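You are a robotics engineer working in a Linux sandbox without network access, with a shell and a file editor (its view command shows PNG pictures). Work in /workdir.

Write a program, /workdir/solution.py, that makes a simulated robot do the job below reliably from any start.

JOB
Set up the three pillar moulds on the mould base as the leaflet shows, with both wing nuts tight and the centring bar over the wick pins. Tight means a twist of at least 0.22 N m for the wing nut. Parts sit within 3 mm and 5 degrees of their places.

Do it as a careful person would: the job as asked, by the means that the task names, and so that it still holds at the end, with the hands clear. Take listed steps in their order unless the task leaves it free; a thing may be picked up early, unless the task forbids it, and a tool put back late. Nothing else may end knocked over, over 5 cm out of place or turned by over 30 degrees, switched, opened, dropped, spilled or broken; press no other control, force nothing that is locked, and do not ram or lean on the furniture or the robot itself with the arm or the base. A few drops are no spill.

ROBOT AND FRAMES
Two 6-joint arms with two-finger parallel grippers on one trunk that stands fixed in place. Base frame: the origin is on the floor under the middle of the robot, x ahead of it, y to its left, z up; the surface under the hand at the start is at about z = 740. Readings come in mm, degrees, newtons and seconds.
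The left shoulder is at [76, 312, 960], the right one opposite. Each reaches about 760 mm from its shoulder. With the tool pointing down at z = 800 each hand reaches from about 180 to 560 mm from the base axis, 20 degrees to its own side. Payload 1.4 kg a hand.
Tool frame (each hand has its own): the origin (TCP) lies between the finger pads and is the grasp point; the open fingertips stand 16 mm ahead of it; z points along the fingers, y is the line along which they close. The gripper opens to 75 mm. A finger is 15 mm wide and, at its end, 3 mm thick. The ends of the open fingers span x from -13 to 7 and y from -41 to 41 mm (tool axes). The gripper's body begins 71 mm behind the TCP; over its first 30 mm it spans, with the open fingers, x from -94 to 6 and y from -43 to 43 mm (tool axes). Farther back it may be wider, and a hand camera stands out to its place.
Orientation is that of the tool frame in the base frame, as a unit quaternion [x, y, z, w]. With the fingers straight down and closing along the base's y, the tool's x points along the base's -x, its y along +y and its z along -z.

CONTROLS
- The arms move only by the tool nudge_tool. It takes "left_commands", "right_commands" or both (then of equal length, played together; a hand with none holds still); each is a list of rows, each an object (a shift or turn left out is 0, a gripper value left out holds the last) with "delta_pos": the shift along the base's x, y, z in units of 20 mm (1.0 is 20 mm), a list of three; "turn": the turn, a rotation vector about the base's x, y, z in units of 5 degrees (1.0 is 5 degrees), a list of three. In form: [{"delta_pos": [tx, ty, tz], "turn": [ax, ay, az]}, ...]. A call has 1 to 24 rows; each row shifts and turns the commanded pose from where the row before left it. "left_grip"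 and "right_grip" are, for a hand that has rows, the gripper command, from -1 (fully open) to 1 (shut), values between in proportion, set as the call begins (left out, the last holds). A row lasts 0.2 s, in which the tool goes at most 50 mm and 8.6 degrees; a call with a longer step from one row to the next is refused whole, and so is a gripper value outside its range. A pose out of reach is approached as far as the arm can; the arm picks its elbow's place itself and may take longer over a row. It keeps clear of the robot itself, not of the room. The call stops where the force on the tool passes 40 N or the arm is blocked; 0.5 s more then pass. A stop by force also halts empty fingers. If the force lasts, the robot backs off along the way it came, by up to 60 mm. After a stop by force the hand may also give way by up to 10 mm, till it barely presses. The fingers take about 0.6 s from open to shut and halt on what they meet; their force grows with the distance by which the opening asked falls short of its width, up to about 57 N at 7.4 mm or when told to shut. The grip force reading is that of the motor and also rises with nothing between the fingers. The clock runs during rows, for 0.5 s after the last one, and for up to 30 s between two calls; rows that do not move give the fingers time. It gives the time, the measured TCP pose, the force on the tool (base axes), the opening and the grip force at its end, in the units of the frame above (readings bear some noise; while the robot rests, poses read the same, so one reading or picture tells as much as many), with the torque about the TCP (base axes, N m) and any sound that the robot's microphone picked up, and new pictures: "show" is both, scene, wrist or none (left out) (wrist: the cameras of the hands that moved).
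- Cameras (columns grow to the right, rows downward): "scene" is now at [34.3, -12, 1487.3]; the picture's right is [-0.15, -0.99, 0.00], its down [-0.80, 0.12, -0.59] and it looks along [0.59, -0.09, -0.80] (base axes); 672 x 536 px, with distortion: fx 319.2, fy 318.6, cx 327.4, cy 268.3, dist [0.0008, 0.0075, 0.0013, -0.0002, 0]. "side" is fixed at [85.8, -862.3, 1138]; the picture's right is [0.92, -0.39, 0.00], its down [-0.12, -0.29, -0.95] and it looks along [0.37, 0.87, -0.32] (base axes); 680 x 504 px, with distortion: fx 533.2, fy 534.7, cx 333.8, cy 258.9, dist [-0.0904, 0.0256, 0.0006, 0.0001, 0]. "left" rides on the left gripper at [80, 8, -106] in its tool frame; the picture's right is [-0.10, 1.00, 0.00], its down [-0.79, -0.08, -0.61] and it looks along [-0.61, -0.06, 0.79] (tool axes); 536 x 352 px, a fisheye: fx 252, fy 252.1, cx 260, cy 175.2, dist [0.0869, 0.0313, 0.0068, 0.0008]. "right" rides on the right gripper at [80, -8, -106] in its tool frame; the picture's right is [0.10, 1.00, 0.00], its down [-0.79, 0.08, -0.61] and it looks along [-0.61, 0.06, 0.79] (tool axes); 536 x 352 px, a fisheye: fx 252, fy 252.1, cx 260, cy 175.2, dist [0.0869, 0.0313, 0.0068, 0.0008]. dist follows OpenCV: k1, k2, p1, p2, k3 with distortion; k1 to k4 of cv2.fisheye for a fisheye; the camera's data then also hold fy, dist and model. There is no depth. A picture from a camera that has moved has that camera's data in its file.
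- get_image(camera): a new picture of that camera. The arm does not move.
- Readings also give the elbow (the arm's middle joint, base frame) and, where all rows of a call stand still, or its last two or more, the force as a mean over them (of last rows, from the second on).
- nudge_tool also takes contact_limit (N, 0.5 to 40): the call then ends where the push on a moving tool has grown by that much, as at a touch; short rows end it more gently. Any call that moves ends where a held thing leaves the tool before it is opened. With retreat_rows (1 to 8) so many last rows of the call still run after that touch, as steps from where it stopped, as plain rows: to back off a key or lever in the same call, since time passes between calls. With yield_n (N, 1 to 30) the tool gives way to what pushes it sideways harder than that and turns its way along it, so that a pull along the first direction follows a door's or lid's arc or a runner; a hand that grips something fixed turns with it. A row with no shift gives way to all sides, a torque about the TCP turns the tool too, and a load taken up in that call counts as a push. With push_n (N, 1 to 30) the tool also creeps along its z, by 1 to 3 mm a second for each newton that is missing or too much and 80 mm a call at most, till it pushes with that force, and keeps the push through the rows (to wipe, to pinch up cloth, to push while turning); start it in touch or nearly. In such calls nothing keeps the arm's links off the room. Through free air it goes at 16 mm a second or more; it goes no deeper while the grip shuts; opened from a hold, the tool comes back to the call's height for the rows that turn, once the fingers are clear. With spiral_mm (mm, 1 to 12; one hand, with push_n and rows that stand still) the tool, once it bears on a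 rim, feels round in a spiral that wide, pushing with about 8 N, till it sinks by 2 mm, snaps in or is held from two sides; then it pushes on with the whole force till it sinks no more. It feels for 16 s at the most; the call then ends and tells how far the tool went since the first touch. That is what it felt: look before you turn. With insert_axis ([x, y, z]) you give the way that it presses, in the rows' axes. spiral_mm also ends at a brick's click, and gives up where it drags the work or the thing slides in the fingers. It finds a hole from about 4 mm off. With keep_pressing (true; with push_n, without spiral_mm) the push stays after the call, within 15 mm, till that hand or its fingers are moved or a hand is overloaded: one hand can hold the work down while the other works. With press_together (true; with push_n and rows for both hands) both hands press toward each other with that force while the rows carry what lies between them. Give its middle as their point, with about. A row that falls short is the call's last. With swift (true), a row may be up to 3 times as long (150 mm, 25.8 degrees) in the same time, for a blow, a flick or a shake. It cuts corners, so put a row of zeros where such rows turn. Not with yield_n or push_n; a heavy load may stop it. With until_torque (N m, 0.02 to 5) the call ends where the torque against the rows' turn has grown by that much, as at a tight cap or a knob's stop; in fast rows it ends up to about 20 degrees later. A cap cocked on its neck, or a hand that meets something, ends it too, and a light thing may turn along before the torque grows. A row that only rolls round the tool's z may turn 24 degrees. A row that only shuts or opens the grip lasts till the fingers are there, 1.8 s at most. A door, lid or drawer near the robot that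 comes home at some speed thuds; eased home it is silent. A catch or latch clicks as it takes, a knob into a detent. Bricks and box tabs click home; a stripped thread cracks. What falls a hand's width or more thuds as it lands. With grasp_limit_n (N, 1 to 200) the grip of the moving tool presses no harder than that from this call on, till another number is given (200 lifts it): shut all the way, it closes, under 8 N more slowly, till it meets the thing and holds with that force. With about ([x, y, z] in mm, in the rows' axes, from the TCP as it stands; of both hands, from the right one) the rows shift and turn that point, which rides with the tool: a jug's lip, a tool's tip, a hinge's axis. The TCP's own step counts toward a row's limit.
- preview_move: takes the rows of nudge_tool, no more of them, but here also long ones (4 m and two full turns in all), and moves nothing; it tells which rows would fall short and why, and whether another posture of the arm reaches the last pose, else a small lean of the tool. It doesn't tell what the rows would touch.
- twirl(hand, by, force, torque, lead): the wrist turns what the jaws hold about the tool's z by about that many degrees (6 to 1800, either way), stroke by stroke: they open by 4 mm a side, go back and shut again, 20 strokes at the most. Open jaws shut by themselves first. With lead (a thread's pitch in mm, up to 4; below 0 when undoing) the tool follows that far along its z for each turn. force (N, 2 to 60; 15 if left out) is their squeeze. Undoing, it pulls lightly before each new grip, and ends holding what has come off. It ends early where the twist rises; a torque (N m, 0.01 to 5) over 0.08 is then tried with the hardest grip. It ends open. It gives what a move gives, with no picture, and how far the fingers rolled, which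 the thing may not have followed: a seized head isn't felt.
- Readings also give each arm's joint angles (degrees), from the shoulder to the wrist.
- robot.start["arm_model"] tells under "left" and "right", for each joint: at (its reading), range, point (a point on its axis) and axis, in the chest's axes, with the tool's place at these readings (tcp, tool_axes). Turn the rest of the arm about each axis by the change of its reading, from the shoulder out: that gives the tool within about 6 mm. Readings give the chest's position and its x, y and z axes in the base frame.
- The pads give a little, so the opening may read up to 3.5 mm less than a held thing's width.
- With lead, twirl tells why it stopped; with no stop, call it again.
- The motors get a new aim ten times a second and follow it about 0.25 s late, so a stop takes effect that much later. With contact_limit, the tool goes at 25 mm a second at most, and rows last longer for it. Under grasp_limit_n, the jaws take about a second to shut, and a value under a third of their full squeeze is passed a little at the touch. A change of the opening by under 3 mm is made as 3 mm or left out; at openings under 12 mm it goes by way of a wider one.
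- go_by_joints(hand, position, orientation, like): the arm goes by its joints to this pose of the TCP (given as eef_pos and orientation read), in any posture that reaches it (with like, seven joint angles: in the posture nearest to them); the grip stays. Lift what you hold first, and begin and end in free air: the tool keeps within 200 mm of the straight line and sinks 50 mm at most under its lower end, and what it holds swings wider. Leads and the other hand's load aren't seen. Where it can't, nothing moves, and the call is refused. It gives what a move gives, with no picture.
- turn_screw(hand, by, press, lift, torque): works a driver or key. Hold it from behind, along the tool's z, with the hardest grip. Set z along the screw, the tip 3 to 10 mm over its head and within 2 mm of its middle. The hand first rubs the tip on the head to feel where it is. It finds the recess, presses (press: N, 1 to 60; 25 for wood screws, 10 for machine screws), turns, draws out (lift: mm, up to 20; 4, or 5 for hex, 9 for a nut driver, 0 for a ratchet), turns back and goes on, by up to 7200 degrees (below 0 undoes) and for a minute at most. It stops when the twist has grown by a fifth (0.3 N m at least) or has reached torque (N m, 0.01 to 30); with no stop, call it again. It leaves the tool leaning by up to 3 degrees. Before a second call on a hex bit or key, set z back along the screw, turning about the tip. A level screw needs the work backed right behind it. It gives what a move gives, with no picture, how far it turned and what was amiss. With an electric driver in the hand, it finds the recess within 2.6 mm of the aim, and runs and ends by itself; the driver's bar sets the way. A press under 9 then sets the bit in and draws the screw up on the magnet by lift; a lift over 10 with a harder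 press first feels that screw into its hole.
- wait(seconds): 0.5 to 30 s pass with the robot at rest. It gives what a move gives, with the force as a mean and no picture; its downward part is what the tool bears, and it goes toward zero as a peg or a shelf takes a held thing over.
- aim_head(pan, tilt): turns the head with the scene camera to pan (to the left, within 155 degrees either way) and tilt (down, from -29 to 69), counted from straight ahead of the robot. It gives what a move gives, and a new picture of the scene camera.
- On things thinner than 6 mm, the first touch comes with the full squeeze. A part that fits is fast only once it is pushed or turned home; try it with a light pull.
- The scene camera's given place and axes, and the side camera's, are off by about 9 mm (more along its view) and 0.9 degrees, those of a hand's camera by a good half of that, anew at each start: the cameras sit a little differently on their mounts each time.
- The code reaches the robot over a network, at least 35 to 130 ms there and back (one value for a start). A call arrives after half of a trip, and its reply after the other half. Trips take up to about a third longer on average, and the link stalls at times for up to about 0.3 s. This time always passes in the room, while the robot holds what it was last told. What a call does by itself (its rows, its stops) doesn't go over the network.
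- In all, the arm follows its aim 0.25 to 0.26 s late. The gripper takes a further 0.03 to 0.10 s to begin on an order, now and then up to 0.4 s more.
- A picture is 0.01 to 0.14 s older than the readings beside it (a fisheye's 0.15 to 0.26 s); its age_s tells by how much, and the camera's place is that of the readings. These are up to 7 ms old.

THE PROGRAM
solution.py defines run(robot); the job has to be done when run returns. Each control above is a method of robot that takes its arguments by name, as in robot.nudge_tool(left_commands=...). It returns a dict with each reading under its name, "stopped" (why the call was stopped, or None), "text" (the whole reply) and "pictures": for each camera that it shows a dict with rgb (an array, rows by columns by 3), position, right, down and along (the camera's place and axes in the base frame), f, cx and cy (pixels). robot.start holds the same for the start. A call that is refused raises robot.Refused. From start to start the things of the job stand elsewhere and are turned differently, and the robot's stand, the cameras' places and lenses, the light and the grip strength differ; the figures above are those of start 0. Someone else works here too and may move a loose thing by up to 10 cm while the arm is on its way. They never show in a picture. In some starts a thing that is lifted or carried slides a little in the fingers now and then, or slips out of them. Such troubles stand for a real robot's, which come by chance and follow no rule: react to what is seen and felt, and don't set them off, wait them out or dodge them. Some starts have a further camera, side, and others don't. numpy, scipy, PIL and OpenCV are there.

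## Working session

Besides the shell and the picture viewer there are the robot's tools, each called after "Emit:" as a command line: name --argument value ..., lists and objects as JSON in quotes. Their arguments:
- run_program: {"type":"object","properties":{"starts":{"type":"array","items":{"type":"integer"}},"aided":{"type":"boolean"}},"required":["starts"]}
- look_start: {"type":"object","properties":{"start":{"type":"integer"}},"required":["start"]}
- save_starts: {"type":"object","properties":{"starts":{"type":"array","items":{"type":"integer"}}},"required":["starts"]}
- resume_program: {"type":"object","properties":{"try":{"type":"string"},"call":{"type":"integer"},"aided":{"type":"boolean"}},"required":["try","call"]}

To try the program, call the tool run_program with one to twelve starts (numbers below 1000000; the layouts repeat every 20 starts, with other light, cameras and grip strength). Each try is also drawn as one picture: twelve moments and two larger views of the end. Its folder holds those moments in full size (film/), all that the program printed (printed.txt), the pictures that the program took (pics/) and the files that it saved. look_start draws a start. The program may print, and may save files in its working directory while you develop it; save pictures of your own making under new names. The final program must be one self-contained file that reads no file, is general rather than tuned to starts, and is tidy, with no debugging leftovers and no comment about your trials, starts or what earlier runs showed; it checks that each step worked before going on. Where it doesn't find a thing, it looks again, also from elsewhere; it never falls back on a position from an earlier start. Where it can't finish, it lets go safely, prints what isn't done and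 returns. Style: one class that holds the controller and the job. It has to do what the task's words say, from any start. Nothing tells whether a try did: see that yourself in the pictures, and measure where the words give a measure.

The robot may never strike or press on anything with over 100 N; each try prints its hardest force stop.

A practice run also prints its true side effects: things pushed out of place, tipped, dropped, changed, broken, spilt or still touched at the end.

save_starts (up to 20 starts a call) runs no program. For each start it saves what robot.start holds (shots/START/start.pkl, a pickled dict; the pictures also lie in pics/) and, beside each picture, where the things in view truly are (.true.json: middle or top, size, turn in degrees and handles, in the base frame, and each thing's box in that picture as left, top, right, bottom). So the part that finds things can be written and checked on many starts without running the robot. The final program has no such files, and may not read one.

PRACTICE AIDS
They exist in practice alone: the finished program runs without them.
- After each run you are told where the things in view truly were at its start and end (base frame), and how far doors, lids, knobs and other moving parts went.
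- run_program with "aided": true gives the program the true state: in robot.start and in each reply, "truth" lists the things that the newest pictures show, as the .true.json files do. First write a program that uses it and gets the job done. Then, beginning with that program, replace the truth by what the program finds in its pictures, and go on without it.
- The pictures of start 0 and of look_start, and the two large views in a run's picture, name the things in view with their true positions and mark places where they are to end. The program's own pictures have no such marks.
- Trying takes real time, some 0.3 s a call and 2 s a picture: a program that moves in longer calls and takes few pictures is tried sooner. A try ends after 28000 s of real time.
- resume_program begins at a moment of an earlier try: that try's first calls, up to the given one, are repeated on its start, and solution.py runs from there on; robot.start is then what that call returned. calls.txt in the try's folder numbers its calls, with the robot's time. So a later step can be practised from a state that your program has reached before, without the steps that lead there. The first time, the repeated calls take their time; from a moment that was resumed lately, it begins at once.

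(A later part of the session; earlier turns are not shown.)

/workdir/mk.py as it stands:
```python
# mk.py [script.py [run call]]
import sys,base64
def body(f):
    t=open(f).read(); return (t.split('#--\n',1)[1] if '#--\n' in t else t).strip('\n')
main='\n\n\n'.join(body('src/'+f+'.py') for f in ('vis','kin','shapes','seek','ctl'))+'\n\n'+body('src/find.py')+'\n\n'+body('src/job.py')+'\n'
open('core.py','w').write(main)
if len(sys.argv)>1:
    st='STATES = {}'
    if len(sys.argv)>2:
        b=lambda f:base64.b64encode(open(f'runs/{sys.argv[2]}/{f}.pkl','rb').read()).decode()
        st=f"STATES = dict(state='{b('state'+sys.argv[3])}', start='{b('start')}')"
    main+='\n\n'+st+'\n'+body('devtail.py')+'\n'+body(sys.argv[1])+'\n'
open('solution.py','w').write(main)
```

```bash
cd /workdir; python mk.py; cmp solution.py sol_050.py && echo plain; cp -r src src_old13; cat src/job.py | sed -n 1,300p
```

```text
plain
from ctl import *
#--
    def check_hold(self, arm, v):
        """See how the held part sits in the fingers."""
        held = arm.held
        lever = np.eye(6)
        lever[:3, 3:] = np.radians(np.cross(np.eye(3), held.first[:3, 3] - held.grasp.pad)).T
        doubt = lever @ np.diag(held.part.give) ** 2 @ lever.T
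        tool = v.T @ inv(arm.mount)
        held.part.T = tool @ held.T
        others = [(shape, inv(tool) @ T) for shape, T in self.around(held.part, held.part.T)]
        own = Bag(**{**vars(v), 'T': arm.mount})
        found = best_of(fit([own], held.part.shape, frame(x * X) @ held.T, doubt, others, (6, 4, 3, 2, 2), held.first)
                        for x in (0, -3, 3))
        if found.score > .4:
            held.T = found.T
        held.part.T = tool @ held.T

    # Planning

    def awkwardness(self, arm, part, poses, aims, opening, rise, touch):
        """The cost of working on a part with the tool at each pose; infinite out of reach or against something.

        Poses like those that have been tried on it before cost more."""
        cost = np.full(len(poses), np.inf)
        at = np.flatnonzero((poses[:, 2, 2] < -.05) & (abs(poses[:, 2, 1]) < .6))
        ways = np.array([poses[at], poses[at] @ frame(-BACK * Z), frame(rise * Z) @ poses[at]])
        q = joints(arm, ways)
        spare = room(arm, q).min(0)
        fine = spare > 1
        if fine.any():
            opening, there = min(75, opening), ways[0, fine]
            free = np.minimum(*(self.clearance(arm, way, opening, part, touch) for way in ways[:2, fine]))
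            sight = np.linspace((there @ arm.mount)[:, :3, 3], aims[at[fine]], 30, axis=1)[:, :-3]
            way_in = np.minimum(*(self.headroom(arm, there @ frame(-back * Z), opening, part) for back in (BACK, 22)))
            worn = sum(10 * np.exp(-((gap(there, T) / 20) ** 2).sum(1)) for who, T in part.tried if who is arm)
            total = (worn + 12 / spare[fine] + 6 / (abs(free) + .5) + (q[0, fine, 5] / 150) ** 2
                     + np.interp(q[:, fine, 2].min(0), [28, 36, 48], [12, 5, 0]) + np.interp(way_in, [0, 15], [7, 0])
                     + np.interp(self.least_gap(sight, 0, part), [0, 12], [4, 0]))
            cost[at[fine]] = np.where(free > 0, total, np.inf)
        return cost

    def choices(self, part, places, rise, gape=None, grasps=None):
        """For each arm, place and grasp, how awkward the best tool pose is, and how the part is turned for it."""
        places = np.array(places)[:, None] @ part.same
        aims = places[..., :3, 3].reshape(-1, 3) + 12 * Z

        def costs(arm, g):
            poses, opening = (places @ g.T).reshape(-1, 4, 4), g.width + (gape or g.gape)
            cost = self.awkwardness(arm, part, poses, aims, opening, rise, g.touch)
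            return cost.reshape(places.shape[:2]) + g.cost / 2
        cost = np.array([[costs(arm, g) for g in grasps or part.grasps] for arm in self.arms]).swapaxes(1, 2)
        return cost.min(3), places[np.arange(len(places))[:, None], cost.argmin(3)]

    def drafts(self, part, n):
        """Tool poses drawn at random, with their pads and closing lines: pinches from any side, and grasps askew."""
        draw = self.chance
        for ends, across, width in part.pinches:
            S = part.T @ part.same[draw.integers(len(part.same), size=n)]
            skew, along, depth = draw.normal(0, .12, (n, 3)), draw.uniform(-1, 1, n), draw.uniform(5, 14.5, n)
            line = S[:, :3, :3] @ across
            y = unit(line + skew)
            z = unit(cross(y, cross(draw.normal(0, .8, (n, 3)) * [1, 1, 0] - Z, y)))
            R, pads = np.stack([cross(y, z), y, z], 2), np.outer(depth, Z) - 2 * X
            points = np.insert(np.mean(ends, 0) + np.outer(along, np.ptp(ends, axis=0) / 2), 3, 1, axis=1)
            poses = frames((S @ points[..., None])[:, :3, 0] - (R @ pads[..., None])[..., 0], R)
            yield poses, pads, line, width, part.flat, 30 * norm(skew, axis=1) + 4 * abs(along) + depth / 2
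        for g in part.grasps:
            skew = draw.normal(0, [11, 5, 8], (n // 5, 3))
            S = part.T @ part.same[draw.integers(len(part.same), size=len(skew))] @ g.T
            poses = S @ frames(g.pad, Rotation.from_rotvec(skew, degrees=True).as_matrix()) @ frame(-g.pad)
            yield poses, g.pad + 0 * skew, S[:, :3, 1], g.width, g.touch, norm(skew, axis=1) / 3 + g.cost / 2

    def improvise(self, part):
        """Rough grasps for shifting a part that the proper ones do not reach."""
        found = []
        for poses, pads, line, width, touch, own in self.drafts(part, 2500):
            for arm in self.arms:
                cost = own + np.maximum(*(self.awkwardness(arm, part, poses, poses[:, :3, 3], width + gape, 30, touch)
                                          for gape in (0, 13)))
                for i in np.argsort(cost)[:min(8, np.isfinite(cost).sum())]:
                    twist = frame(pads[i], turn(np.degrees(np.cross(line[i] @ poses[i, :3, :3], Y)))) @ frame(-pads[i])
                    found.append((cost[i], Bag(T=inv(part.T) @ poses[i], pad=pads[i], width=width, gape=13, touch=touch,
                                               rough=True, twist=twist, cost=2 * own[i])))
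        return [g for _, g in sorted(found, key=lambda pair: pair[0])[:10]]

    def rested(self, part, R, yaws, count):
        """Poses of the part, turned by R and then about the vertical, on free, level spots toward the base."""
        ends = np.array([board.T[:3, 3] for board in self.boards])
        x, y = spread(ends[:, 0].mean() + np.arange(-100, 131, 23), np.arange(ends[1, 1] - 85, ends[0, 1] + 86, 23))
        P = np.c_[x, y, self.level_under(np.c_[x, y, x])]
        P = P[(P[:, 2] <= BOARD) & (self.least_gap((P + 45 * Z)[:, None], 0, part) > 35)]
        P = P[np.argsort(norm(P - part.T[:3, 3], axis=1) + norm(P - self.base.T[:3, 3], axis=1))]
        turns = ROUND[::24 // yaws] @ resting(part, R)
        half = np.ptp(put(turns[0], corners(part)), axis=0) / 2 + 8
        patch = np.column_stack(spread(*(np.linspace(-h, h, 2 + int(h / 8)) for h in half[:2]), [15]))
        patches = patch @ ROUND[::24 // yaws, :3, :3].swapaxes(1, 2)
        chosen, poses = [], np.zeros((0, 4, 4))
        for p in P:
            if len(chosen) < count and all(norm(p - c) > 55 for c in chosen):
                level = (self.level_under((patches + p).reshape(-1, 3)) == p[2]).reshape(yaws, -1).all(1)
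                fine = level & (self.least_gap(patches + p, 0, part) > 14)
                chosen, poses = chosen + [p] * int(fine.any()), np.r_[poses, frame(p) @ turns[fine]]
        return poses

    def sweeps(self, arm, nut, T):
        """How far each grasp can turn a nut at T in one stroke, for starts ten degrees apart."""
        way = screwed(T[:3, 3], np.arange(0, 360, 10))[:, None] @ T @ np.array([g.T for g in nut.grasps])
        q, back = joints(arm, np.array([way, way @ frame(-25 * Z)]))
        fine = (room(arm, q) > 2) & (q[..., 2] > 50) & (room(arm, back) > 0) & (back[..., 2] > 46)
        fine &= [not g.touch for g in nut.grasps]
        if fine.any():
            fine[fine] = self.clearance(arm, way[fine], 50, nut) > .5
        fine &= np.roll(fine, -1, 0) & (abs(np.roll(q[..., 5], -1, 0) - q[..., 5]) < 60)
        return np.array([np.cumprod(np.roll(fine, -k, 0), 0).sum(0) for k in range(36)]) * 10

    def goals(self, part):
        """The options for bringing a part home; a nut must leave the wrist room to turn it."""
        home = self.base.T @ part.home
        if part.kind != 'nut':
            return self.choices(part, [home], part.rise, 7)
        sweeps = np.array([self.sweeps(arm, part, home) for arm in self.arms])
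        places = home @ frames(np.zeros(3), spin(Z, -np.arange(0, 360, 10)))
        aims = places[:, :3, 3] + 12 * Z
        cost = np.array([[self.awkwardness(arm, part, places @ g.T, aims, 50, part.rise + 4, False)
                          + 20 * (g.width < 30) for g in part.grasps] for arm in self.arms]).swapaxes(1, 2)
        cost = np.where(sweeps > 70, cost + 4 - np.minimum(sweeps, 200) / 40, np.inf)
        return cost, np.broadcast_to(places[:, None], sweeps.shape + (4, 4))

    def plan(self, part):
        """The next move of a part: straight to its goal if that is easy, else to a spot from which it is."""
        def move(grasps, start, end, final):
            cost = start[0] + end[0]
            i, j, k = np.unravel_index(cost.argmin(), cost.shape)
            return Bag(cost=cost.min(), arm=self.arms[i], grasp=grasps[k], final=final,
                       start=start[1][i, 0, k], end=end[1][i, j, k])
        start = self.choices(part, [part.T], 30)
        lying = part.T[2, 2] < .8 if part.kind == 'nut' else abs(part.T[2, 2]) < .8
        final = not (lying and part.kind == 'nut')
        if final:
            goal = self.goals(part)
        else:
            goals = np.concatenate([self.rested(part, turn(X * lean), 12, 8) for lean in (24, 31, 37)])
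            cost, poses = self.choices(part, goals, 30)
            goal = cost + np.interp(goals[:, 2, 2], [.8, .91], [6, 0])[:, None], poses
        moves = [move(part.grasps, start, goal, final)]
        stops = np.zeros((0, 4, 4))
        if moves[0].cost > (9 if final else 22):
            if final and part.kind != 'pin':
                stops = self.rested(part, np.eye(3), 24 if len(part.same) < 24 else 1, 16)
            if lying:
                stops = np.r_[stops, self.rested(part, turn(X * part.leans[-1]), 12, 8)]
        if len(stops):
            cost, poses = self.choices(part, stops, 30)
            onward = (cost + goal[0].min(1, keepdims=True)).min((0, 2))[:, None] + 1
            moves.append(move(part.grasps, start, (cost + onward, poses), False))
            rough = self.improvise(part) if min(m.cost for m in moves) > (20 if part.kind == 'seal' else 35) else []
            if rough:
                start = self.choices(part, [part.T], 30, grasps=rough)
                for places, later in (stops, onward - 15), (self.rested(part, part.T[:3, :3], 12, 6), 40):
                    if len(places):
                        cost, poses = self.choices(part, places, 30, grasps=rough)
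                        cost[:, norm((places - part.T)[:, :2, 3], axis=1) < 30] += 30
                        moves.append(move(rough, start, (cost + later, poses), False))
        best = min(moves, key=lambda m: m.cost)
        if best.cost == np.inf:
            raise Setback('no grasp is in reach')
        return best

    # Handling

    def take(self, arm, part, g, force):
        """Move in on a part from behind the grasp and shut the fingers on it."""
        before = arm.opening

        def give_up(why):
            self.grip(arm, before)
            self.back_off(arm)
            raise Setback(why)
        for back in (22, 8, 0):
            goal = part.T @ g.T @ frame(-back * Z)
            self.line(arm, goal)
            if (inv(self.pose(arm)) @ goal)[2, 3] > 4.5 and self.now[arm.side + '_force'] @ goal[:3, 2] < -8:
                give_up('something is in the way')
        self.settle(arm, part.T @ g.T, .8, 2, g.pad)
        if g.touch:
            self.line(arm, frame(-2 * Z) @ part.T @ g.T, touch=True)
        width = self.grip(arm, 0, force)
        least, most = g.width * (.3 if g.rough else 1) - 5, g.width + (8 if g.rough else 3 if force < 200 else .5)
        if not max(least, 1) < width < most:
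            give_up('the fingers did not close on it')
        miss = gap(inv(self.pose(arm)) @ part.T @ g.T, frame())
        first = moved(frame(), miss * [1, 0, 1, 0, 1, 0]) @ g.twist @ inv(g.T)
        arm.held = Bag(part=part, T=first, first=first, grasp=g, width=width, origin=part.T)

    def pick(self, move, part):
        """Lift a part after a last look, which tells more across the line of sight than along it."""
        arm, g = self.make_way(move.arm), move.grasp
        part.T = move.start
        part.tried.append((arm, part.T @ g.T))
        self.grip(arm, min(75, g.width + g.gape))
        self.travel(arm, part.T @ g.T @ frame(-BACK * Z))
        v = self.look(arm, part.T[:3, 3])
        found = self.refit(part, [v], 14, [4, 4, .7, .5, .5, 2])
        if found.score < .35 or self.slid(part, [v], found) is not found:
            raise Setback('it is not where it was')
        depth = unit((part.T - v.T)[:3, 3] * [1, 1, 0])
        part.T = frame(-.7 * depth * np.clip((found.T - part.T)[:3, 3] @ depth, -3, 3)) @ found.T
        self.take(arm, part, g, part.force)
        self.line(arm, frame(30 * Z) @ self.pose(arm), 6)

    def release(self, arm, back=BACK):
        """Let go of the held part and draw the hand back."""
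        held, arm.held = arm.held, None
        held.part.T = self.pose(arm) @ held.T
        opening = max(held.width, held.grasp.width - 1) + (7 if held.part.kind == 'plate' else 11)
        self.grip(arm, np.clip(opening, 14, 75))
        self.back_off(arm, back)

    def lower(self, arm, T, end=-1.):
        """Lower the held part toward a pose till it is there or bears on something."""
        stalls = 0
        while self.height(arm, T) > end and stalls < 2:
            before = self.height(arm, T)
            self.line(arm, frame(Z * min(before - 3.5, before * .4)) @ T @ inv(arm.held.T), 3, touch=True)
            stalls = stalls + 1 if before - self.height(arm, T) < 1 else 0

    def press(self, arm, T, force, shake):
        """Push the held part down toward a pose with a growing force."""
        held, drift = arm.held, np.zeros(6)
        miss = gap(self.pose(arm) @ held.T, T)
        for push in [*np.arange(4, force, 3), force, force]:
            before, goal = miss[2], frame(Z * miss[2]) @ T @ inv(held.T)
            drift += .5 * (joints(arm, goal) - joints(arm, self.pose(arm))) * (push > 4)
            stopped = self.bear(arm, goal, held.T[:3, 3], -push * Z, shake, drift)
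            miss = gap(self.pose(arm) @ held.T, T)
            home = miss[2] < 1.5 and before - miss[2] < 1.2 and push > .7 * force
            if home or stopped or miss[2] < -6 or norm(miss[:2]) > 6:
                break
        self.relax(arm)

    def set_down(self, arm, T):
        """Put the held part down; one that leans is only skimmed onto its edge, from which it tips upright."""
        self.travel(arm, frame(25 * Z) @ T @ inv(arm.held.T))
        self.check_hold(arm, self.look(arm, T[:3, 3]))
        if .7 < T[2, 2] < .93:
            self.hover(arm, frame(14 * T[:3, 2] * [1, 1, 0]) @ T, 6)
            self.line(arm, T @ inv(arm.held.T), 3, touch=True)
        else:
            self.lower(arm, T, -4)
            self.relax(arm)
        self.release(arm)

    def plain_spot(self, arm, T):
        """A pose near T in which the camera sees the held part's foot against the bare table."""
        shifts = [s * r + Z * h for h in (10, 50) for r in (50, 80, 110) for s in ring(1, 0, n=12)]
        poses = frames(T[:3, 3] + shifts, T[:3, :3])
        poses = poses[(room(arm, joints(arm, poses)) > 2) & (self.clearance(arm, poses) > 15)]
        if not len(poses):
            return T
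        feet, eyes = (poses @ arm.held.T)[:, :3, 3], (poses @ arm.mount)[:, :3, 3]
        ground = feet + (feet - eyes) * ((TABLE - feet[:, 2]) / (feet - eyes)[:, 2])[:, None]
        behind = np.linspace(feet, ground, 8, axis=1)
        known = [t for t in self.things if t.T is not None and t is not arm.held.part]
        free = np.min([distance(t, behind).min(1) for t in known], 0)
        return poses[np.argmax(np.minimum(free, 35) - norm(poses[:, :3, 3] - T[:3, 3], axis=1) / 20)]

    def hover(self, arm, T, height):
        """Bring the held part exactly over a pose."""
        self.settle(arm, frame(height * Z) @ T @ inv(arm.held.T), .6, 4, arm.held.T[:3, 3])

    def height(self, arm, T):
        """How far the held part is over a pose."""
        return (self.pose(arm) @ arm.held.T - T)[2, 3]

    def anchor(self, arm, thing, views, reach, doubt):
        """Let a thing whose place is known show where the hand is; gives the fit."""
        found = self.refit(thing, views, reach, doubt)
        if found.score > .45:
            shift = frame(thing.T[:3, 3] - found.T[:3, 3])
            arm.foot = shift @ arm.foot
            for v in views:
                v.T = shift @ v.T
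        return found

    def take_aim(self, arm, T, again=False):
        """See where the held part and its place are from the hand; a pin that is drawn back may lift its seal."""
        part = arm.held.part
        v = self.look(arm, T[:3, 3])
        if part.kind == 'tube' or (part.kind == 'pin' and not again):
            seal = min(self.seals, key=lambda s: norm(s.T[:3, 3] - T[:3, 3]))
            self.anchor(arm, seal, [v], 4, [1.5, 1.5, .2, .2, .2, .2])
        if part.kind != 'pin':
            self.check_hold(arm, v)

    def thread(self, arm, T):
        """Turn the held nut onto its stud, and try it with a light pull."""
        held = arm.held
        self.lower(arm, T, -4)
        down = frame(self.height(arm, T) * Z) @ T @ inv(held.T)
```

```bash
cd /workdir; cat src/job.py | sed -n 300,580p
```

```text
        down = frame(self.height(arm, T) * Z) @ T @ inv(held.T)
        self.bear(arm, down, held.T[:3, 3], -3 * Z)
        way = screwed(T[:3, 3], np.arange(5, 61, 5)) @ down
        self.follow(arm, way, touch=True)
        before = self.height(arm, T)
        self.bear(arm, way[-1], held.T[:3, 3], 5 * Z)
        caught = self.height(arm, T) < min(before + 3.5, 3.5)
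        self.relax(arm)
        return caught

    def push_home(self, arm, T):
        """Lower the held part into its place and press it home; one that goes in askew is righted and pressed again."""
        part = arm.held.part
        self.lower(arm, T)
        for _ in range(3):
            self.press(arm, T, part.push, part.shake)
            self.look(arm, T[:3, 3])
            miss = gap(self.pose(arm) @ arm.held.T, T)
            if miss[2] > part.mouth / 3 + 2.5 or norm(miss[:2]) < 4:
                return miss[2] <= part.mouth / 3 + 2.5
            self.hover(arm, T, miss[2] + 1)
        return False

    def seat(self, arm, T):
        """Bring the held part home, feeling about for its place if it does not go in at once."""
        held, part = arm.held, arm.held.part
        above = frame((part.rise + 8) * Z) @ T
        if part.kind == 'pin':
            self.travel(arm, self.plain_spot(arm, above @ inv(held.T)), 15)
            self.check_hold(arm, self.snap(arm))
        self.travel(arm, above @ inv(held.T), 15)
        self.hover(arm, T, part.rise + 4)
        self.take_aim(arm, T)
        across = unit((T @ inv(held.T))[:3, 1] * [1, 1, 0])
        pattern = ASIDE[1:6] * 1.4 if part.kind == 'nut' else ASIDE
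        for again, aside in enumerate(pattern @ [np.cross(across, Z), across]):
            self.hover(arm, T, part.mouth + 4)
            self.take_aim(arm, T, again)
            self.hover(arm, frame(aside) @ T, part.mouth + 2.5)
            if (self.thread if part.kind == 'nut' else self.push_home)(arm, frame(aside) @ T):
                break
        else:
            self.hover(arm, T, part.rise + 8)
            raise Setback('it does not go into its place')
        self.release(arm, 25 if part.kind == 'nut' else BACK)
        part.T = frame(T[:3, 3], part.T[:3, :3]) if part.kind == 'nut' else T
        found = self.refit(part, [self.look(arm, T[:3, 3])], 6, [2, 2, 1, 2, 2, 2])
        miss = abs(gap(found.T, part.T))
        part.seated = found.score > .3 and miss[:3].max() < 5 and miss[3:5].max() < 6
        if not part.seated:
            part.T = found.T
            raise Setback('it does not sit in its place')

    def install(self, part):
        """Take a part one move nearer to its place."""
        self.locate(part)
        self.inspect(part)
        home = self.base.T @ part.home
        miss = (part.T - home)[:3, 3]
        there = norm(miss[:2]) < (7 if part.kind == 'nut' else 2.2) and -10 < miss[2] < 2.2 and part.T[2, 2] > .996
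        if there and part is not self.bar:
            part.seated = True
            part.T = frame(home[:3, 3] + miss[2] * Z, heading(part.T)) if part.kind == 'nut' else home
            return
        move = self.plan(part)
        self.pick(move, part)
        part.tried += [(move.arm, move.end @ move.grasp.T)] * move.final
        (self.set_down if not move.final else self.seat_bar if part is self.bar else self.seat)(move.arm, move.end)

    def wind(self, arm, sweep):
        """Turn the held nut by so many degrees, or till it is tight; gives whether it is."""
        def turned(degrees):
            return screwed((self.pose(arm) @ arm.held.T)[:3, 3], degrees) @ self.pose(arm)
        twists = [0]
        if 'torque' in (self.follow(arm, turned(np.arange(5, sweep + 1, 5)), until_torque=.25) or ''):
            while len(twists) < 6 and max(twists) - .08 < twists[-1] <= TIGHT and joints(arm, turned(4))[2] > 42:
                self.follow(arm, turned([2, 4]), touch=True)
                twists.append(self.now[arm.side + '_ft_torque'][2])
            self.relax(arm)
        return twists[-1] > TIGHT

    def stroke(self, nut):
        """Turn a nut on as far as a wrist goes; gives whether it is tight."""
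        sweeps = np.array([self.sweeps(arm, nut, nut.T)[::18] for arm in self.arms])
        worth = np.minimum(sweeps, 200) / [1 + g.cost / 15 for g in nut.grasps]
        worth /= np.reshape([1 + norm((self.pose(arm) - nut.T)[:3, 3]) / 900 for arm in self.arms], (2, 1, 1))
        i, j, k = np.unravel_index(worth.argmax(), worth.shape)
        if not sweeps[i, j, k]:
            raise Setback('no grasp is in reach')
        arm, g, nut.T = self.make_way(self.arms[i]), nut.grasps[k], nut.T @ nut.same[j]
        if not g.width + 9 < arm.opening < 52:
            self.grip(arm, g.width + 11)
        self.travel(arm, nut.T @ g.T @ frame(-25 * Z), 8)
        found = self.anchor(arm, nut, [self.look(arm, nut.T[:3, 3])], 6, [2, 2, .5, .3, .3, 8])
        if found.score > .45:
            nut.T = frame(nut.T[:3, 3], heading(found.T))
        self.take(arm, nut, g, 200)
        start, before = self.pose(arm), nut.T
        try:
            return self.wind(arm, min(sweeps[i, j, k], 220))
        finally:
            arm.held = None
            nut.T = screwed(before[:3, 3], (10 - angle(Z, start[:3, 1], self.pose(arm)[:3, 1])) % 360 - 10) @ before
            self.grip(arm, g.width + 10)
            self.back_off(arm, 25)

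    def review(self, nut):
        """See whether a nut is still on its stud, and how it is turned there."""
        views, fits = self.two_views(nut.T[:3, 3] + 10 * Z, nut), []
        stud = (self.base.T @ nut.home)[:2, 3]
        for nut.T in frame([*stud, nut.T[2, 3]]) @ ROUND[:12]:
            fits.append(self.refit(nut, views, 6, [2, 2, 2, .3, .3, 8], .5))
        found = best_of(fits)
        nut.T = frame([*stud, found.T[2, 3]], heading(found.T))
        nut.seated = found.score > .4 or not all(v.placed for v in views)

    def tighten(self, nut):
        """Screw a nut down; after a setback it has to be seen on its stud again."""
        if not nut.seated:
            return self.install(nut)
        try:
            nut.tight = any(self.stroke(nut) for _ in range(40))
        except Setback:
            self.review(nut)
            raise

    def tips(self, views):
        """Where the views show the tips of the pins, which lean in their holes."""
        found = []
        for pin in self.pins:
            top = frame(put(pin.T, 126 * Z))
            others = self.around(pin, top)
            reach = 10 * views[-1].f[0] / norm((top - views[-1].T)[:3, 3])
            T = slide(views, PIN_TIP, top, reach, others, level=True)
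            found.append(fit(views, PIN_TIP, T, [3, 3, 2, 2, 2, 1], others, (3, 2, 2), slack=.3).T[:3, 3])
        return np.array(found)

    def lookout(self, arm, T, side):
        """A pose with the held bar beside its place, in which the camera sees the pins' tips past the fingers."""
        shifts = np.column_stack(spread(range(-45, 46, 15), [55 * side, 70 * side], [0]))
        poses = carried(arm, np.array([self.raised(arm, T @ frame(s) @ inv(arm.held.T), 42, 6) for s in shifts]))
        tips = np.array([put(inv(pose @ arm.mount) @ T, HOLES + 23 * Z) for pose in poses])
        margins = cv2.distanceTransform(np.pad(1 - self.blind(arm)[1:-1, 1:-1], 1), cv2.DIST_L2, 3)
        worth = np.minimum(sample(margins, lens(arm.view, tips)).min(1), 15) - norm(shifts, axis=1) / 10
        return poses[np.argmax(worth + np.minimum(self.clearance(arm, poses), 12) * 3)]

    def slip_on(self, arm, T):
        """Slip the held bar over the pins at a slant, one by one, each following it to the next one's tip."""
        held, views = arm.held, []
        for side in (-1, 1):
            self.travel(arm, self.lookout(arm, T, side), 10)
            views.append(self.snap(arm) if views else self.look(arm, T[:3, 3]))
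            self.check_hold(arm, views[-1])
        self.anchor(arm, self.plate, views, 6, [3, 3, 3, .3, .3, .3])
        tips = put(inv(T), self.tips(views))
        tips = tips[np.argsort(-tips[:, 0])]
        tips[:, 2] = tips[:, 2].mean()
        stages = [(pin, depth, 5) for pin in range(3) for depth in (-2.2, -2, 3)] + [(2, 8, 2.5), (2, 13, 0)]
        for pin, depth, slant in [(0, -12, 5), *stages]:
            goal = T @ frame(tips[pin] - depth * Z, turn(slant * Y)) @ frame(-HOLES[pin])
            for again in False, True:
                self.line(arm, goal @ inv(held.T), 3, touch=True)
                if depth < 0 or (put(self.pose(arm) @ held.T, HOLES) - put(goal, HOLES))[:, 2].max() < 2.8:
                    break
                if again or self.now[arm.side + '_force'][2] > 2:
                    return False
        self.lay_bar(arm, T)
        self.check_hold(arm, self.snap(arm))
        return abs(put(inv(T) @ self.bar.T, HOLES)[:, 2]).max() < 6

    def lay_bar(self, arm, T):
        self.hover(arm, T, 3)
        self.lower(arm, T)
        self.relax(arm)

    def see_bar(self, T):
        """See how the bar lies on the plate; gives how far its holes are from their places."""
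        bar, arm = self.bar, self.nearest(T[:3, 3])
        views = self.two_views(T[:3, 3], bar)
        for v in views:
            self.anchor(arm, self.plate, [v], 4, [2, 2, 2, .3, .3, .3])
        bar.T = T
        found, flat = (self.refit(bar, views, 12, [4, 4, loose, loose, loose, 3], .3) for loose in (3, .2))
        if flat.score < max(.4, found.score - .1):
            bar.T = found.T
            raise Setback('it does not lie flat')
        bar.T = flat.T
        return norm(put(inv(T) @ bar.T, HOLES) - HOLES, axis=1).max()

    def seat_bar(self, arm, T):
        """Put the held bar over the pins and shift it to the middle, aiming past that if it keeps falling short."""
        bar, g, aim = self.bar, arm.held.grasp, T
        for _ in range(5):
            if self.slip_on(arm, T):
                break
            self.relax(arm)
            self.line(arm, frame(32 * Z) @ self.pose(arm), 4)
        else:
            raise Setback('it does not go over the pins')
        self.release(arm)
        for shifts in range(7):
            bar.seated = self.see_bar(T) < 1.6 + .2 * shifts
            if bar.seated:
                return
            if shifts:
                aim = moved(aim, np.clip(gap(T, bar.T), -2.5, 2.5) * [.6, .6, 0, 0, 0, .6])
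            self.grip(self.make_way(arm), g.width + g.gape)
            self.travel(arm, bar.T @ g.T @ frame(-BACK * Z))
            self.anchor(arm, bar, [self.look(arm, T[:3, 3])], 6, [2, 2, 2, .3, .3, 1])
            self.take(arm, bar, g, bar.force)
            self.lay_bar(arm, aim)
            self.release(arm)
        raise Setback('it does not sit in its place')

    # The job

    def refuge(self, arm):
        """Where to put the held part down: where it came from, or on a free spot if that was on the base."""
        held, part, g = arm.held, arm.held.part, arm.held.grasp
        if part.kind == 'pin' or self.level_under(held.origin[None, :3, 3])[0] < BOARD + 10:
            return held.origin
        spots, arm.held = np.r_[[held.origin], self.rested(part, held.origin[:3, :3], 12, 8)], None
        cost = self.awkwardness(arm, part, spots @ inv(held.T), spots[:, :3, 3], g.width + g.gape, 30, g.touch)
        arm.held, cost[0] = held, 1e3
        return spots[cost.argmin()]

    def empty_hands(self):
        for arm in self.arms:
            if arm.held:
                self.set_down(arm, self.refuge(arm))

    def persist(self, part, step, done):
        """Repeat a step till it has worked, putting back what is in hand after each setback."""
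        for _ in range(16):
            if done():
                return
            try:
                self.empty_hands()
                step(part)
            except (Setback, ValueError, self.robot.Refused) as trouble:
                print(f'{part.name}: {trouble}')
        if not done():
            raise LookupError(f'the {part.name} could not be set up')

    def get_ready(self):
        self.fold(self.left)
        for arm in self.arms:
            self.park(arm)
        self.find_bench()
        self.calibrate()

    def assemble(self):
        """Put the parts in place in the leaflet's order; the nuts are tightened before the bar goes on."""
        for part in self.parts:
            self.persist(part, self.install, lambda: part.seated)
            if part is self.nuts[-1]:
                for nut in self.nuts:
                    self.persist(nut, self.tighten, lambda: nut.tight)

    def withdraw(self):
        self.empty_hands()
        for arm in self.arms:
            self.park(arm)

    def run(self):
        for steps in (self.get_ready, self.assemble), (self.withdraw,):
            try:
                for step in steps:
                    step()
            except (Setback, LookupError, ValueError, self.robot.Refused) as trouble:
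                print('Cannot go on:', trouble)
        undone = [f'{p.name} not in place' for p in self.parts if not p.seated]
        undone += ['wing nut not tight' for nut in self.nuts if not nut.tight]
        print('Not done: ' + ', '.join(undone) if undone else 'The moulds are set up.')


def run(robot):
    Moulds(robot).run()
```

```bash
cd /workdir; cat src/find.py; cat src/shapes.py
```

```text
from ctl import *
#--
    # Finding

    def level_under(self, P):
        """The height of the table, board, base or seated plate under the points."""
        z = np.full(len(P), TABLE)
        for mark in self.landmarks + [self.plate] * bool(self.plate.seated):
            if mark.T is not None:
                Q = put(inv(mark.T), P)
                for b in mark.blocks[mark.blocks[:, 6] == 0]:
                    z[(abs(Q[:, :2] - b[:2]) < b[3:5]).all(1)] = (mark.T[2, 3] if mark.grasps else TABLE) + b[2] + b[5]
        return z

    def laid(self, part, T):
        """The nearest pose in which the part rests flat, and whether it then lies wholly on one level."""
        if part.kind == 'pin' and abs(T[2, 2]) > .8:
            return frame([*T[:2, 3], BOARD + 2], T[:3, :3]), True
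        if part.kind == 'tube' and T[2, 2] < -.7:
            T = T @ part.same[-1]
        lean = min(part.leans, key=lambda a: abs(np.degrees(np.arccos(T[2, 2])) - a))
        way = np.cross(Z, T[:3, 2]) if lean else T[:3, 0]
        if lean and part.kind == 'nut':
            way = T[:3, 0] * np.sign(T[:3, 0] @ way)
        flat = frame(R=spin(Z, angle(Z, X, way))) @ resting(part, turn(X * lean))
        flat = frame((middle_of(part, T) - middle_of(part, flat)) * [1, 1, 0]) @ flat
        levels = self.level_under(put(flat, np.concatenate([s.edges[:, :3] for s in part.shape])))
        return frame(Z * levels.max()) @ flat, np.ptp(levels) < 1

    def tumble(self, part, middle, views):
        """Find how a nut lies, by trying all ways against the spans of its silhouettes."""
        ways, sightings = unit(ring(1, 0, n=16))[:, :2].T, []
        for v in views:
            brass = v.channels[..., 4] > 120 * BRASSY
            _, labels, _, centres = cv2.connectedComponentsWithStats(brass.astype(np.uint8))
            scale = v.f[0] / norm(v.T[:3, 3] - middle)
            near = norm(centres - pixel(v, middle), axis=1) < 20 * scale
            uv = np.argwhere(np.isin(labels, 1 + np.flatnonzero(near[1:])))[:, ::-1]
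            if len(uv) > 60 * scale ** 2:
                sightings.append((v, (uv @ ways).max(0) + .5))
        if len(sightings) < 2:
            return Bag(T=frame(middle), score=0., seen=0.)
        across = [np.eye(3) - np.outer(*[ray(v, ways @ span / 8)] * 2) for v, span in sightings]
        middle = np.linalg.solve(sum(across) + np.eye(3) / 1e3,
                                 sum(a @ v.T[:3, 3] for a, (v, _) in zip(across, sightings)) + middle / 1e3)
        R = Rotation.random(4000, random_state=1).as_matrix()
        points = np.concatenate([s.points[::1 + len(s.points) // 20] for s in part.shape])
        centre = points[(points @ R[:, 0].T).argmax(0)].mean(0)
        points = (points - centre) @ R.swapaxes(1, 2) + middle
        misses = [(pixel(v, points) @ ways).max(1) - span for v, span in sightings]
        cost = sum(((m - m @ ways.T @ ways / 8) ** 2).mean(1) for m in misses)
        guesses = [frame(middle, R[i]) @ frame(-centre) for i in np.argsort(cost)[:8]]
        return best_of(fit(views, part.shape, T, [3] * 3 + [15] * 3, (), (4, 3, 3, 2, 2), slack=.5) for T in guesses)

    def candidate(self, thing, T, views):
        """Fit a thing whose footprint has been seen at T."""
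        if thing.kind == 'nut':
            return self.tumble(thing, T[:3, 3] + (BOARD + 4) * Z, views)
        T = frame(TABLE * Z) @ T
        if not thing.grasps:
            f = fit(views, thing.shape, slide(views, thing.shape, T, 12), [20, 20, 10, 1, 1, 4], (), (6, 5, 3, 2, 2), T)
            f.T = frame(at_height(views[0], pixel(views[0], f.T[:3, 3]), TABLE), heading(f.T))
            return f
        T[2, 3] += self.level_under(middle_of(thing, T)[None])[0] - TABLE + 9 * (thing.kind == 'plate')
        others = self.around(thing, T)
        guesses = [slide(views, thing.shape, S, 12, others, turns=(-8, 0, 8), level=True)
                   for S in ([T, T @ ROUND[12]] if thing.kind == 'plate' else [T])]
        return best_of(fit(views, thing.shape, S, [4, 4, 4, 6, 6, 6], others, (4, 3, 3, 2, 2), slack=.7)
                       for S in guesses)

    def search(self, things, views, zone):
        """Find things of one kind in a zone of the table, by their footprints first and then by their edges."""
        found, first = [], things[0]
        for known in self.things:
            may_bear = known is self.base and first.kind in ('seal', 'nut', 'plate')
            if known.T is not None and first.grasps and not may_bear:
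                zone = zone & (distance(known, np.insert(GROUND, 2, BOARD + 10, axis=2)) > 0)
        for k, (_, height, tint, _) in enumerate(first.looks):
            field = chart(views, TABLE + 4 + height, tint)
            for thing in things[:1] if first.kind in ('nut', 'pin') else things:
                lean, _, _, yaws = thing.looks[k]
                rest = resting(thing, turn(X * lean)) if thing.footprint is None else frame()
                footprint = put(rest, corners(thing))[:, :2] if thing.footprint is None else np.array(thing.footprint)
                for likeness, T in matches(field, footprint, yaws, zone, len(things) + 5):
                    f = self.candidate(thing, T @ rest, views)
                    f.worth = f.score * min(1, f.seen / 60) + .15 * min(likeness, 1.4)
                    found += [(f, t) for t in things if t.name == thing.name or t.kind == 'pin']
        for f, thing in sorted(found, key=lambda pair: -pair[0].worth):
            middle = middle_of(thing, f.T)[None]
            taken = any(t.T is not None and distance(t, middle)[0] < (0 if t.kind == 'board' else 4)
                        for t in self.things if t.kind != 'board' or t.kind != thing.kind)
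            phantom = any(norm(f.T[:3, 3] - p) < 12 for p in thing.phantoms)
            if thing.T is None and f.worth > thing.sure and not taken and not phantom:
                thing.T = f.T

    def find_bench(self):
        """Find the base, the boards and what stands behind them with the head's camera."""
        x, y = np.moveaxis(GROUND, 2, 0)
        for pan, tilt in (-8, 58), (-25, 52), (12, 52), (-8, 45):
            self.call('aim_head', pan=pan, tilt=tilt)
            picture = self.now['pictures']['scene']
            views = [make_view(picture, colour_cast(picture))]
            if self.base.T is None:
                self.search([self.base], views, x < 700)
            if self.base.T is not None:
                ahead, left = self.base.T[:2, 3]
                zones = y > left + 100, y < left - 100, x > ahead + 90, x > ahead + 90
                for thing, zone in zip(self.boards + self.furniture, zones):
                    if thing.T is None:
                        self.search([thing], views, zone)
            if all(t.T is not None for t in self.landmarks + self.furniture):
                break
        if any(t.T is None for t in self.landmarks):
            raise Setback('the base and the boards are not all in sight')
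        self.shelf.T = frame(self.boards[0].T[:3, 3])
        self.rack_pins()

    def rack_pins(self):
        """Expect the loose pins in the rack on the seal board."""
        for pin, y in zip(self.pins, self.slots):
            if not pin.seated:
                pin.T = self.boards[0].T @ frame([91.5, y, 11])

    def miss_moved(self, views, skip=None):
        """Forget the loose parts that the views should show and do not."""
        for part in self.parts:
            if part.T is not None and not part.seated and part is not skip:
                others = self.around(part, part.T)
                found = fit(views, part.shape, part.T, [4, 4, 3, 8, 8, 8], others, (6, 4, 3, 2, 2), slack=1)
                if found.seen > 200 and found.score < .25:
                    part.T, self.changed = None, True

    def survey(self, afresh):
        """Look over the table from above and find the loose parts; afresh, from new sides and trusting nothing."""
        self.floor, views = TALL, []
        middles = [mark.T[:3, 3] + afresh * self.chance.uniform(-70, 70, 3) * [1, 1, 0]
                   for mark in self.boards + [self.base] * afresh]
        for part in self.parts:
            if afresh and not part.seated:
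                part.T = None
        self.rack_pins()
        for middle in middles:
            arm = self.nearest(middle)
            for i, T in enumerate(self.outlooks(arm, middle, 5)):
                self.travel(arm, T, 35)
                views.append(self.look(arm, middle, 12 if i else 6))
        leaflet = self.furniture[0]
        if leaflet.T is not None:
            T = slide(views, leaflet.shape, leaflet.T, 24, turns=(-4, -2, 0, 2, 4), level=True)
            found = fit(views, leaflet.shape, T, [9, 9, .3, .2, .2, 3], reaches=(6, 4, 3, 2), slack=2)
            leaflet.T = found.T if found.score > .5 else leaflet.T
        self.miss_moved(views)
        zone = np.min([norm(GROUND - middle[:2], axis=2) for middle in middles], 0) < 350
        for kind in ('plate', 'seal', 'nut', 'tube', 'bar', 'pin'):
            lost = [p for p in self.parts if p.kind == kind and p.T is None]
            if lost:
                self.search(lost, views, zone)
        self.floor, self.changed = TABLE, False

    def locate(self, part):
        """Make sure that the part's place is known, and that of the others after a change."""
        for again in range(4):
            if part.T is None or self.changed:
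                self.survey(again > 0)
            if part.T is None:
                part.phantoms = []
        if part.T is None:
            raise LookupError(f'the {part.name} is nowhere to be seen')

    def two_views(self, middle, skip=None):
        """Close views of a point from two sides."""
        arm = self.nearest(middle)
        poses = self.vantages(arm, middle, (80, 110, 140), 20)
        if not len(poses):
            raise Setback('it lies out of reach')
        eyes = (poses @ arm.mount)[:, :3, 3]
        sights = unit(eyes - middle)
        lines, n = np.linspace(eyes, middle + 0 * eyes, 30, axis=1)[:, :-3], len(poses)
        cost = np.interp(self.least_gap(lines, 0, skip), [0, 20], [2, 0])
        cost += np.arange(n) / n + norm(eyes - middle, axis=1) / 200 + self.chance.uniform(0, .2, n)
        views = []
        for i in cost.argmin(), (cost + 5 * np.maximum(sights @ sights[cost.argmin()], .6)).argmin():
            self.travel(arm, poses[i])
            views.append(self.look(arm, middle, 12 if views else 5))
        return views

    def slid(self, part, views, found):
        """The better fit, if there is one, of a long part that has been slid along itself, which few edges show."""
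        length = max((found.T[:3, :3] * np.ptp(corners(part), axis=0)).T * [1, 1, 0], key=norm)
        if norm(length) < 70:
            return found
        others = self.around(part, found.T)
        rival = max((fit(views, part.shape, frame(s * unit(length)) @ found.T, [3] * 6, others, (5, 3, 2), slack=.5)
                     for s in range(-104, 105, 6) if abs(s) > 7), key=lambda f: (f.score - .4) * f.seen)
        better = (rival.score - .4) * rival.seen > max(found.score - .3, .1) * found.seen
        return rival if better and norm((rival.T - found.T)[:3, 3]) > 12 else found

    def inspect(self, part):
        """Look at a loose part from two sides and find how it lies."""
        views = self.two_views(middle_of(part, part.T), part)
        first, middle = part.T, middle_of(part, part.T)
        fits = [self.tumble(part, middle, views)] if part.kind == 'nut' else []
        for part.T in self.laid(part, first)[0], first:
            fits.append(self.refit(part, views, 12, [6, 6, 3, 8, 8, 8], .5))
        if max(f.score for f in fits) < .5:
            part.T = slide(views, part.shape, first, 45, self.around(part, first), turns=range(-15, 16, 5), level=True)
            fits.append(self.refit(part, views, 6, [6, 6, 3, 8, 8, 8], .5))
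        found = self.slid(part, views, best_of(fits))
        T, even = self.laid(part, found.T)
        flat = fit(views, part.shape, T, [4, 4, .5, .4, .4, 6], self.around(part, T), (5, 4, 3, 2, 2), slack=.7)
        part.T = flat.T if flat.score > found.score - (.15 if even else .02) else found.T
        self.miss_moved(views, part)
        if max(flat.score, found.score) < .35:
            part.T, part.phantoms = None, [*part.phantoms, first[:3, 3]]
        if part.T is None or self.changed:
            raise Setback('things are not where they were')
from kin import *
#--
# The things

TABLE, BOARD = 740., 749.  # heights of their tops
SIZES = {'large': (60, 28.5), 'medium': (0, 24.5), 'small': (-60, 20.5)}  # place along the base, the seal's radius
HOLES = np.array([x * X for x, _ in SIZES.values()])
POST, PITCH = 106., 1.25  # the posts' places along the base, and their thread
DECK, FLOOR, SEAL_FLOOR, PIN_FOOT, SHOULDER, STUD = 20., 18.5, 22.5, 5., 101.8, 116.  # heights over the base's foot
ROUND = frames(np.zeros(3), spin(Z, np.arange(0, 360, 15)))
PIN_TIP = [rod(2, -22, 0, pitch=1.5)]


def block(xs, ys, zs):
    return [np.mean(xs), np.mean(ys), np.mean(zs), np.ptp(xs) / 2, np.ptp(ys) / 2, np.ptp(zs) / 2, 0]


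def drum(r, z0, z1, x=0.):
    return [x, 0, (z0 + z1) / 2, r, r, (z1 - z0) / 2, 1]


def make_thing(kind, shape, blocks, **more):
    """A thing with its shape for the cameras, its blocks to keep clear of, and its pose T once that is known.

    looks: how it may show on the table (lean, height, tint, turns); sure: the score from which it counts as found.
    Parts also have home, their place on the base; same, the motions that leave them alike; grasps and pinches;
    force, of the grip; give, how far they may shift in it; rise and mouth, the heights over home at which they are
    clear of all and at which they begin to go in; push and shake, with which they are pressed home."""
    usual = dict(kind=kind, name=kind, shape=shape, blocks=np.array(blocks, float), slope=np.eye(3), T=None,
                 footprint=None, sure=.6, leans=[0], grasps=[], pinches=[], flat=False, push=4, shake=3,
                 give=[1.2, .3, 1.2, .7, 1.5, .7], seated=False, tried=[], phantoms=[])
    return Bag(**{**usual, **more})


def grasp(at, tilt, width, yaw=0., pad=(-2, 0, 5), cost=0.):
    """A way to hold a part: the pads' point lies at a point of the part, the tool leans about its closing line."""
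    R = pointing(yaw, tilt)
    return Bag(T=frame(at - R @ pad, R), pad=np.array(pad, float), width=width, gape=16, touch=False, rough=False,
               twist=frame(), cost=cost + ((tilt - 8) / 25) ** 2)


def tip_grasp(at, tilt, width, yaw=0., cost=0., middle=False):
    """A grasp with the very tips, whose lowest corner comes down to the point's height."""
    x = np.interp(tilt, [-40, 0, 40], [-7, -2.5, 3] if middle else [-6.5, -1, 5.5])
    lift = max((6.5 - x) * np.sin(np.radians(tilt)), (-7.6 - x) * np.sin(np.radians(tilt)))
    return grasp(at + Z * lift, tilt, width, yaw, (x, 0, 16), cost)


def corners(part):
    return np.concatenate([s.points for s in part.shape if s.sign > 0])


def middle_of(part, T):
    return put(T, Z * np.ptp(corners(part)[:, 2]) / 2)


def resting(part, R):
    """The pose of a part that rests on the origin, turned by R."""
    T = frame(R=R)
    points = put(T, corners(part))
    return frame(-np.r_[(points.min(0) + points.max(0))[:2] / 2, points[:, 2].min()]) @ T


def screwed(axis, degrees):
    """The motions of a nut that is screwed down by these angles on an upright stud through a point."""
    degrees = np.asarray(degrees, float)
    R = spin(Z, -degrees)
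    return frames(axis - R @ axis - np.multiply.outer(degrees / 360 * PITCH, Z), R)


def make_base():
    shape = [box((-120, 120), (-41.8, 41.8), (0, DECK))]
    blocks = [block((-120, 120), (-42, 42), (0, DECK))]
    for x, r in SIZES.values():
        shape += [rod(r + 1.1, 16.75, DECK, x, sign=-1, style=None),
                  rod(r + 1.1, 18.74, 18.75, x, sign=0, style='line'),
                  rod(2.3, 6, 16.75, x, sign=-1, style='top')]
    for x in (-POST, POST):
        shape += [rod(8.75, DECK, SHOULDER, x), rod(3.8, SHOULDER, 113.5, x)]
        blocks += [drum(9, DECK, SHOULDER, x), drum(4, SHOULDER, STUD, x)]
    return make_thing('base', shape, blocks, looks=[(0, 14, 'grey', range(0, 180, 4))])


def make_board(name, *ledges):
    sides = [((-130, 130), (-110, 110), (0, 9)), *ledges]
    return make_thing('board', [box(*s, pitch=6) for s in sides], [block(xs, ys, (0, zs[1])) for xs, ys, zs in sides],
                      name=name, looks=[(0, 5, 'wood', range(-15, 16, 3))])


def make_leaflet():
    sheet = [(x + t, y, z) for x, z in ((0, 0), (147, 258)) for t in (0, 2) for y in (-210, 210)]
    return make_thing('leaflet', [solid(sheet, pitch=8, style='limb')], [block((-6, 200), (-215, 215), (-10, 305))],
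                      slope=turn(29.7 * Y), footprint=[(x, y) for x in (0, 60) for y in (-212, 212)],
                      looks=[(0, -4, 'grey', range(-24, 25, 3))])


def make_tray():
    shape = [box((-152, 152), (-104, 104), (0, 48), pitch=8)]
    return make_thing('tray', shape, [block((-160, 160), (-112, 112), (0, 58))],
                      footprint=ring(1, 0)[:, :2] * [130, 90], looks=[(0, 30, 'red', [0])], sure=.45)


def make_seal(size):
    x, r = SIZES[size]
    shape = [rod(r, 0, 13, tint='red'), rod(2.4, 0, 4, sign=-1, style=None), rod(r - 3.2, 4, 13, sign=-1, style=None)]
    grasps = [tip_grasp(np.array([0, side * (r - 1.6), 6.]), tilt, 3, middle=True)
              for side in (-1, 1) for tilt in (-24, -12, 0, 12, 24, 36, 46)]
    return make_thing('seal', shape, [drum(r, 0, 13)], name=size + ' seal', home=frame([x, 0, FLOOR]), same=ROUND,
                      grasps=grasps, pinches=[([(0, 0, 6)] * 2, Y, 2 * r)], force=20, give=[2.5, .4, 1.2, 2, 2, .5],
                      rise=7, mouth=1.5, looks=[(0, 13, 'red', [0])])


def make_pin(size):
    grasps = [grasp(Z * z, tilt, 4, cost=(z - 70) / 8) for tilt in range(6, 67, 10) for z in (70, 85, 100)]
    grasps += [grasp(Z * 120, tilt, 4, pad=(-2, 0, 10), cost=20) for tilt in range(0, 61, 15)]
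    lying = frame(R=turn(Y * 90))
    for tilt in (-45, -33, -22, 0):
        g = tip_grasp(put(lying, Z * 85) - 2 * Z, tilt, 4, 180, cost=16)
        g.T, g.touch = inv(lying) @ g.T, True
        grasps.append(g)
    return make_thing('pin', [rod(2, 0, 126)], [drum(2, 0, 126)], name=size + ' wick pin',
                      home=frame([SIZES[size][0], 0, PIN_FOOT]),
                      same=np.r_[ROUND, ROUND @ frame(Z * 126, turn(X * 180))],
                      grasps=grasps, pinches=[([Z * 30, Z * 96], Y, 4)], flat=True, force=200,
                      rise=31, mouth=17.5, push=22, leans=[0, 90], looks=[(90, 2, 'grey', range(0, 180, 3))])


def make_tube(size):
    x, r = SIZES[size]
    shape = [rod(r - 3.55, 0, 80, style='limb'), rod(r - 5.05, 0, 80, sign=-1)]
    grasps = [grasp(Z * 67, tilt, 2 * r - 8) for tilt in range(-48, 85, 12)]
    looks = [(0, 84, 'shade', [0]), (90, r - 6, 'grey', range(0, 180, 10)), (50, 35, 'grey', range(0, 360, 20))]
    return make_thing('tube', shape, [drum(r - 4, 0, 77)], name=size + ' tube', home=frame([x, 0, SEAL_FLOOR]),
                      same=np.r_[ROUND, ROUND @ frame(Z * 80, turn(X * 180))],
                      grasps=grasps, pinches=[([Z * 8, Z * 72], Y, 2 * r - 8)], force=15,
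                      rise=122, mouth=9, shake=5, leans=[0, 90], looks=looks)


def make_plate():
    shape = [box((-118, 118), (-28, 28), (0, 6))]
    shape += [rod(r - 6.5, 0, 6, x, sign=-1) for x, r in SIZES.values()]
    shape += [rod(4.5, 0, 6, x, sign=-1) for x in (-POST, POST)]
    grasps = [tip_grasp(np.array([x, 0, -4.]), tilt, 56, yaw, cost=12 + (x / 25) ** 2)
              for x in (-25, 0, 25) for tilt in (-15, 0, 15, 30) for yaw in (0, 180)]
    grasps += [tip_grasp(np.array([27.85, 0, 0]), tilt, 23, yaw, middle=True)
               for tilt in (-12, 0, 12, 24) for yaw in (90, 270)]
    return make_thing('plate', shape, [block((-118, 118), (-28, 28), (0, 6))], name='clamp plate',
                      home=frame(Z * SHOULDER), same=np.array([np.eye(4), frame(Z * 6, turn(X * 180))]),
                      grasps=grasps, pinches=[([(-100, 0, 3), (100, 0, 3)], Y, 56)], flat=True, force=40,
                      rise=42, mouth=14, shake=5, looks=[(0, 18, 'blue', range(0, 180, 3))])


def make_nut(x):
    wing = [(7.35, .2), (14.5, 5.2), (19.3, 12), (18.7, 18.6), (12.7, 19.8), (7.8, 17.3), (5.3, 9.6)]
    shape = [solid(np.r_[ring(7.35, .1, n=24), ring(6, 10, n=24)], tint='brass', pitch=1.5)]
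    shape += [solid([(side * a, y, z) for a, z in wing for y in (-1.4, 1.4)], tint='brass', pitch=1.5)
              for side in (-1, 1)]
    grasps = [tip_grasp(Z * 7., tilt, 39, 90) for tilt in (-12, 0, 15, 27, 38, 48, 56)]
    grasps += [tip_grasp(Z * 3., tilt, 14, cost=8, middle=True) for tilt in (0, 15, 27, 38, 48)]
    for side in (-1, 1):
        rest = frame(R=turn(X * 116 * side))
        for tilt in (-35, -30, -15, 0, 15, 30, 42, 47):
            g = tip_grasp(put(rest, Z * 15) - 3 * Z, tilt, 39, 90)
            g.T, g.touch, g.cost = inv(rest) @ g.T, True, g.cost / 3
            grasps.append(g)
    pinches = [([Z * 13, Z * 16], X, 39), ([Z * 8] * 2, Z, 19), ([Z * 4] * 2, Y, 14)]
    return make_thing('nut', shape, [drum(7.5, 0, 10), block((-19.7, 19.7), (-1.5, 1.5), (3, 20))], name='wing nut',
                      home=frame([x, 0, STUD]), same=ROUND[::12], grasps=grasps, pinches=pinches, flat=True, force=25,
                      rise=12, mouth=1, tight=False, leans=[0, 116],
                      footprint=ring(12, 0)[:, :2], sure=.35, looks=[(0, 8, 'gold', [0])])


def make_bar():
    shape = [box((-76, 76), (-8, 8), (0, 12), pitch=2)]
    for x, _ in SIZES.values():
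        shape += [rod(2.4, 9.4, 12, x, r1=4.5, sign=-1, style='top'), rod(2.4, 0, 9.4, x, sign=-1, style=None)]
    grasps = [tip_grasp(np.array([x, 0, 2.5]), tilt, 16, cost=(x / 40) ** 2)
              for x in (-30, 0, 30) for tilt in (-15, 0, 15, 30, 42)]
    return make_thing('bar', shape, [block((-76, 76), (-8, 8), (0, 12))], name='centring bar',
                      home=frame(Z * (SHOULDER + 6)), same=ROUND[::12],
                      grasps=grasps, pinches=[([(-68, 0, 6), (68, 0, 6)], Y, 16)], force=200,
                      give=[1.5, .3, 1.2, .7, 5, .7], rise=36,
                      looks=[(0, z, 'wood', range(0, 180, 3)) for z in (10, 24)])
```

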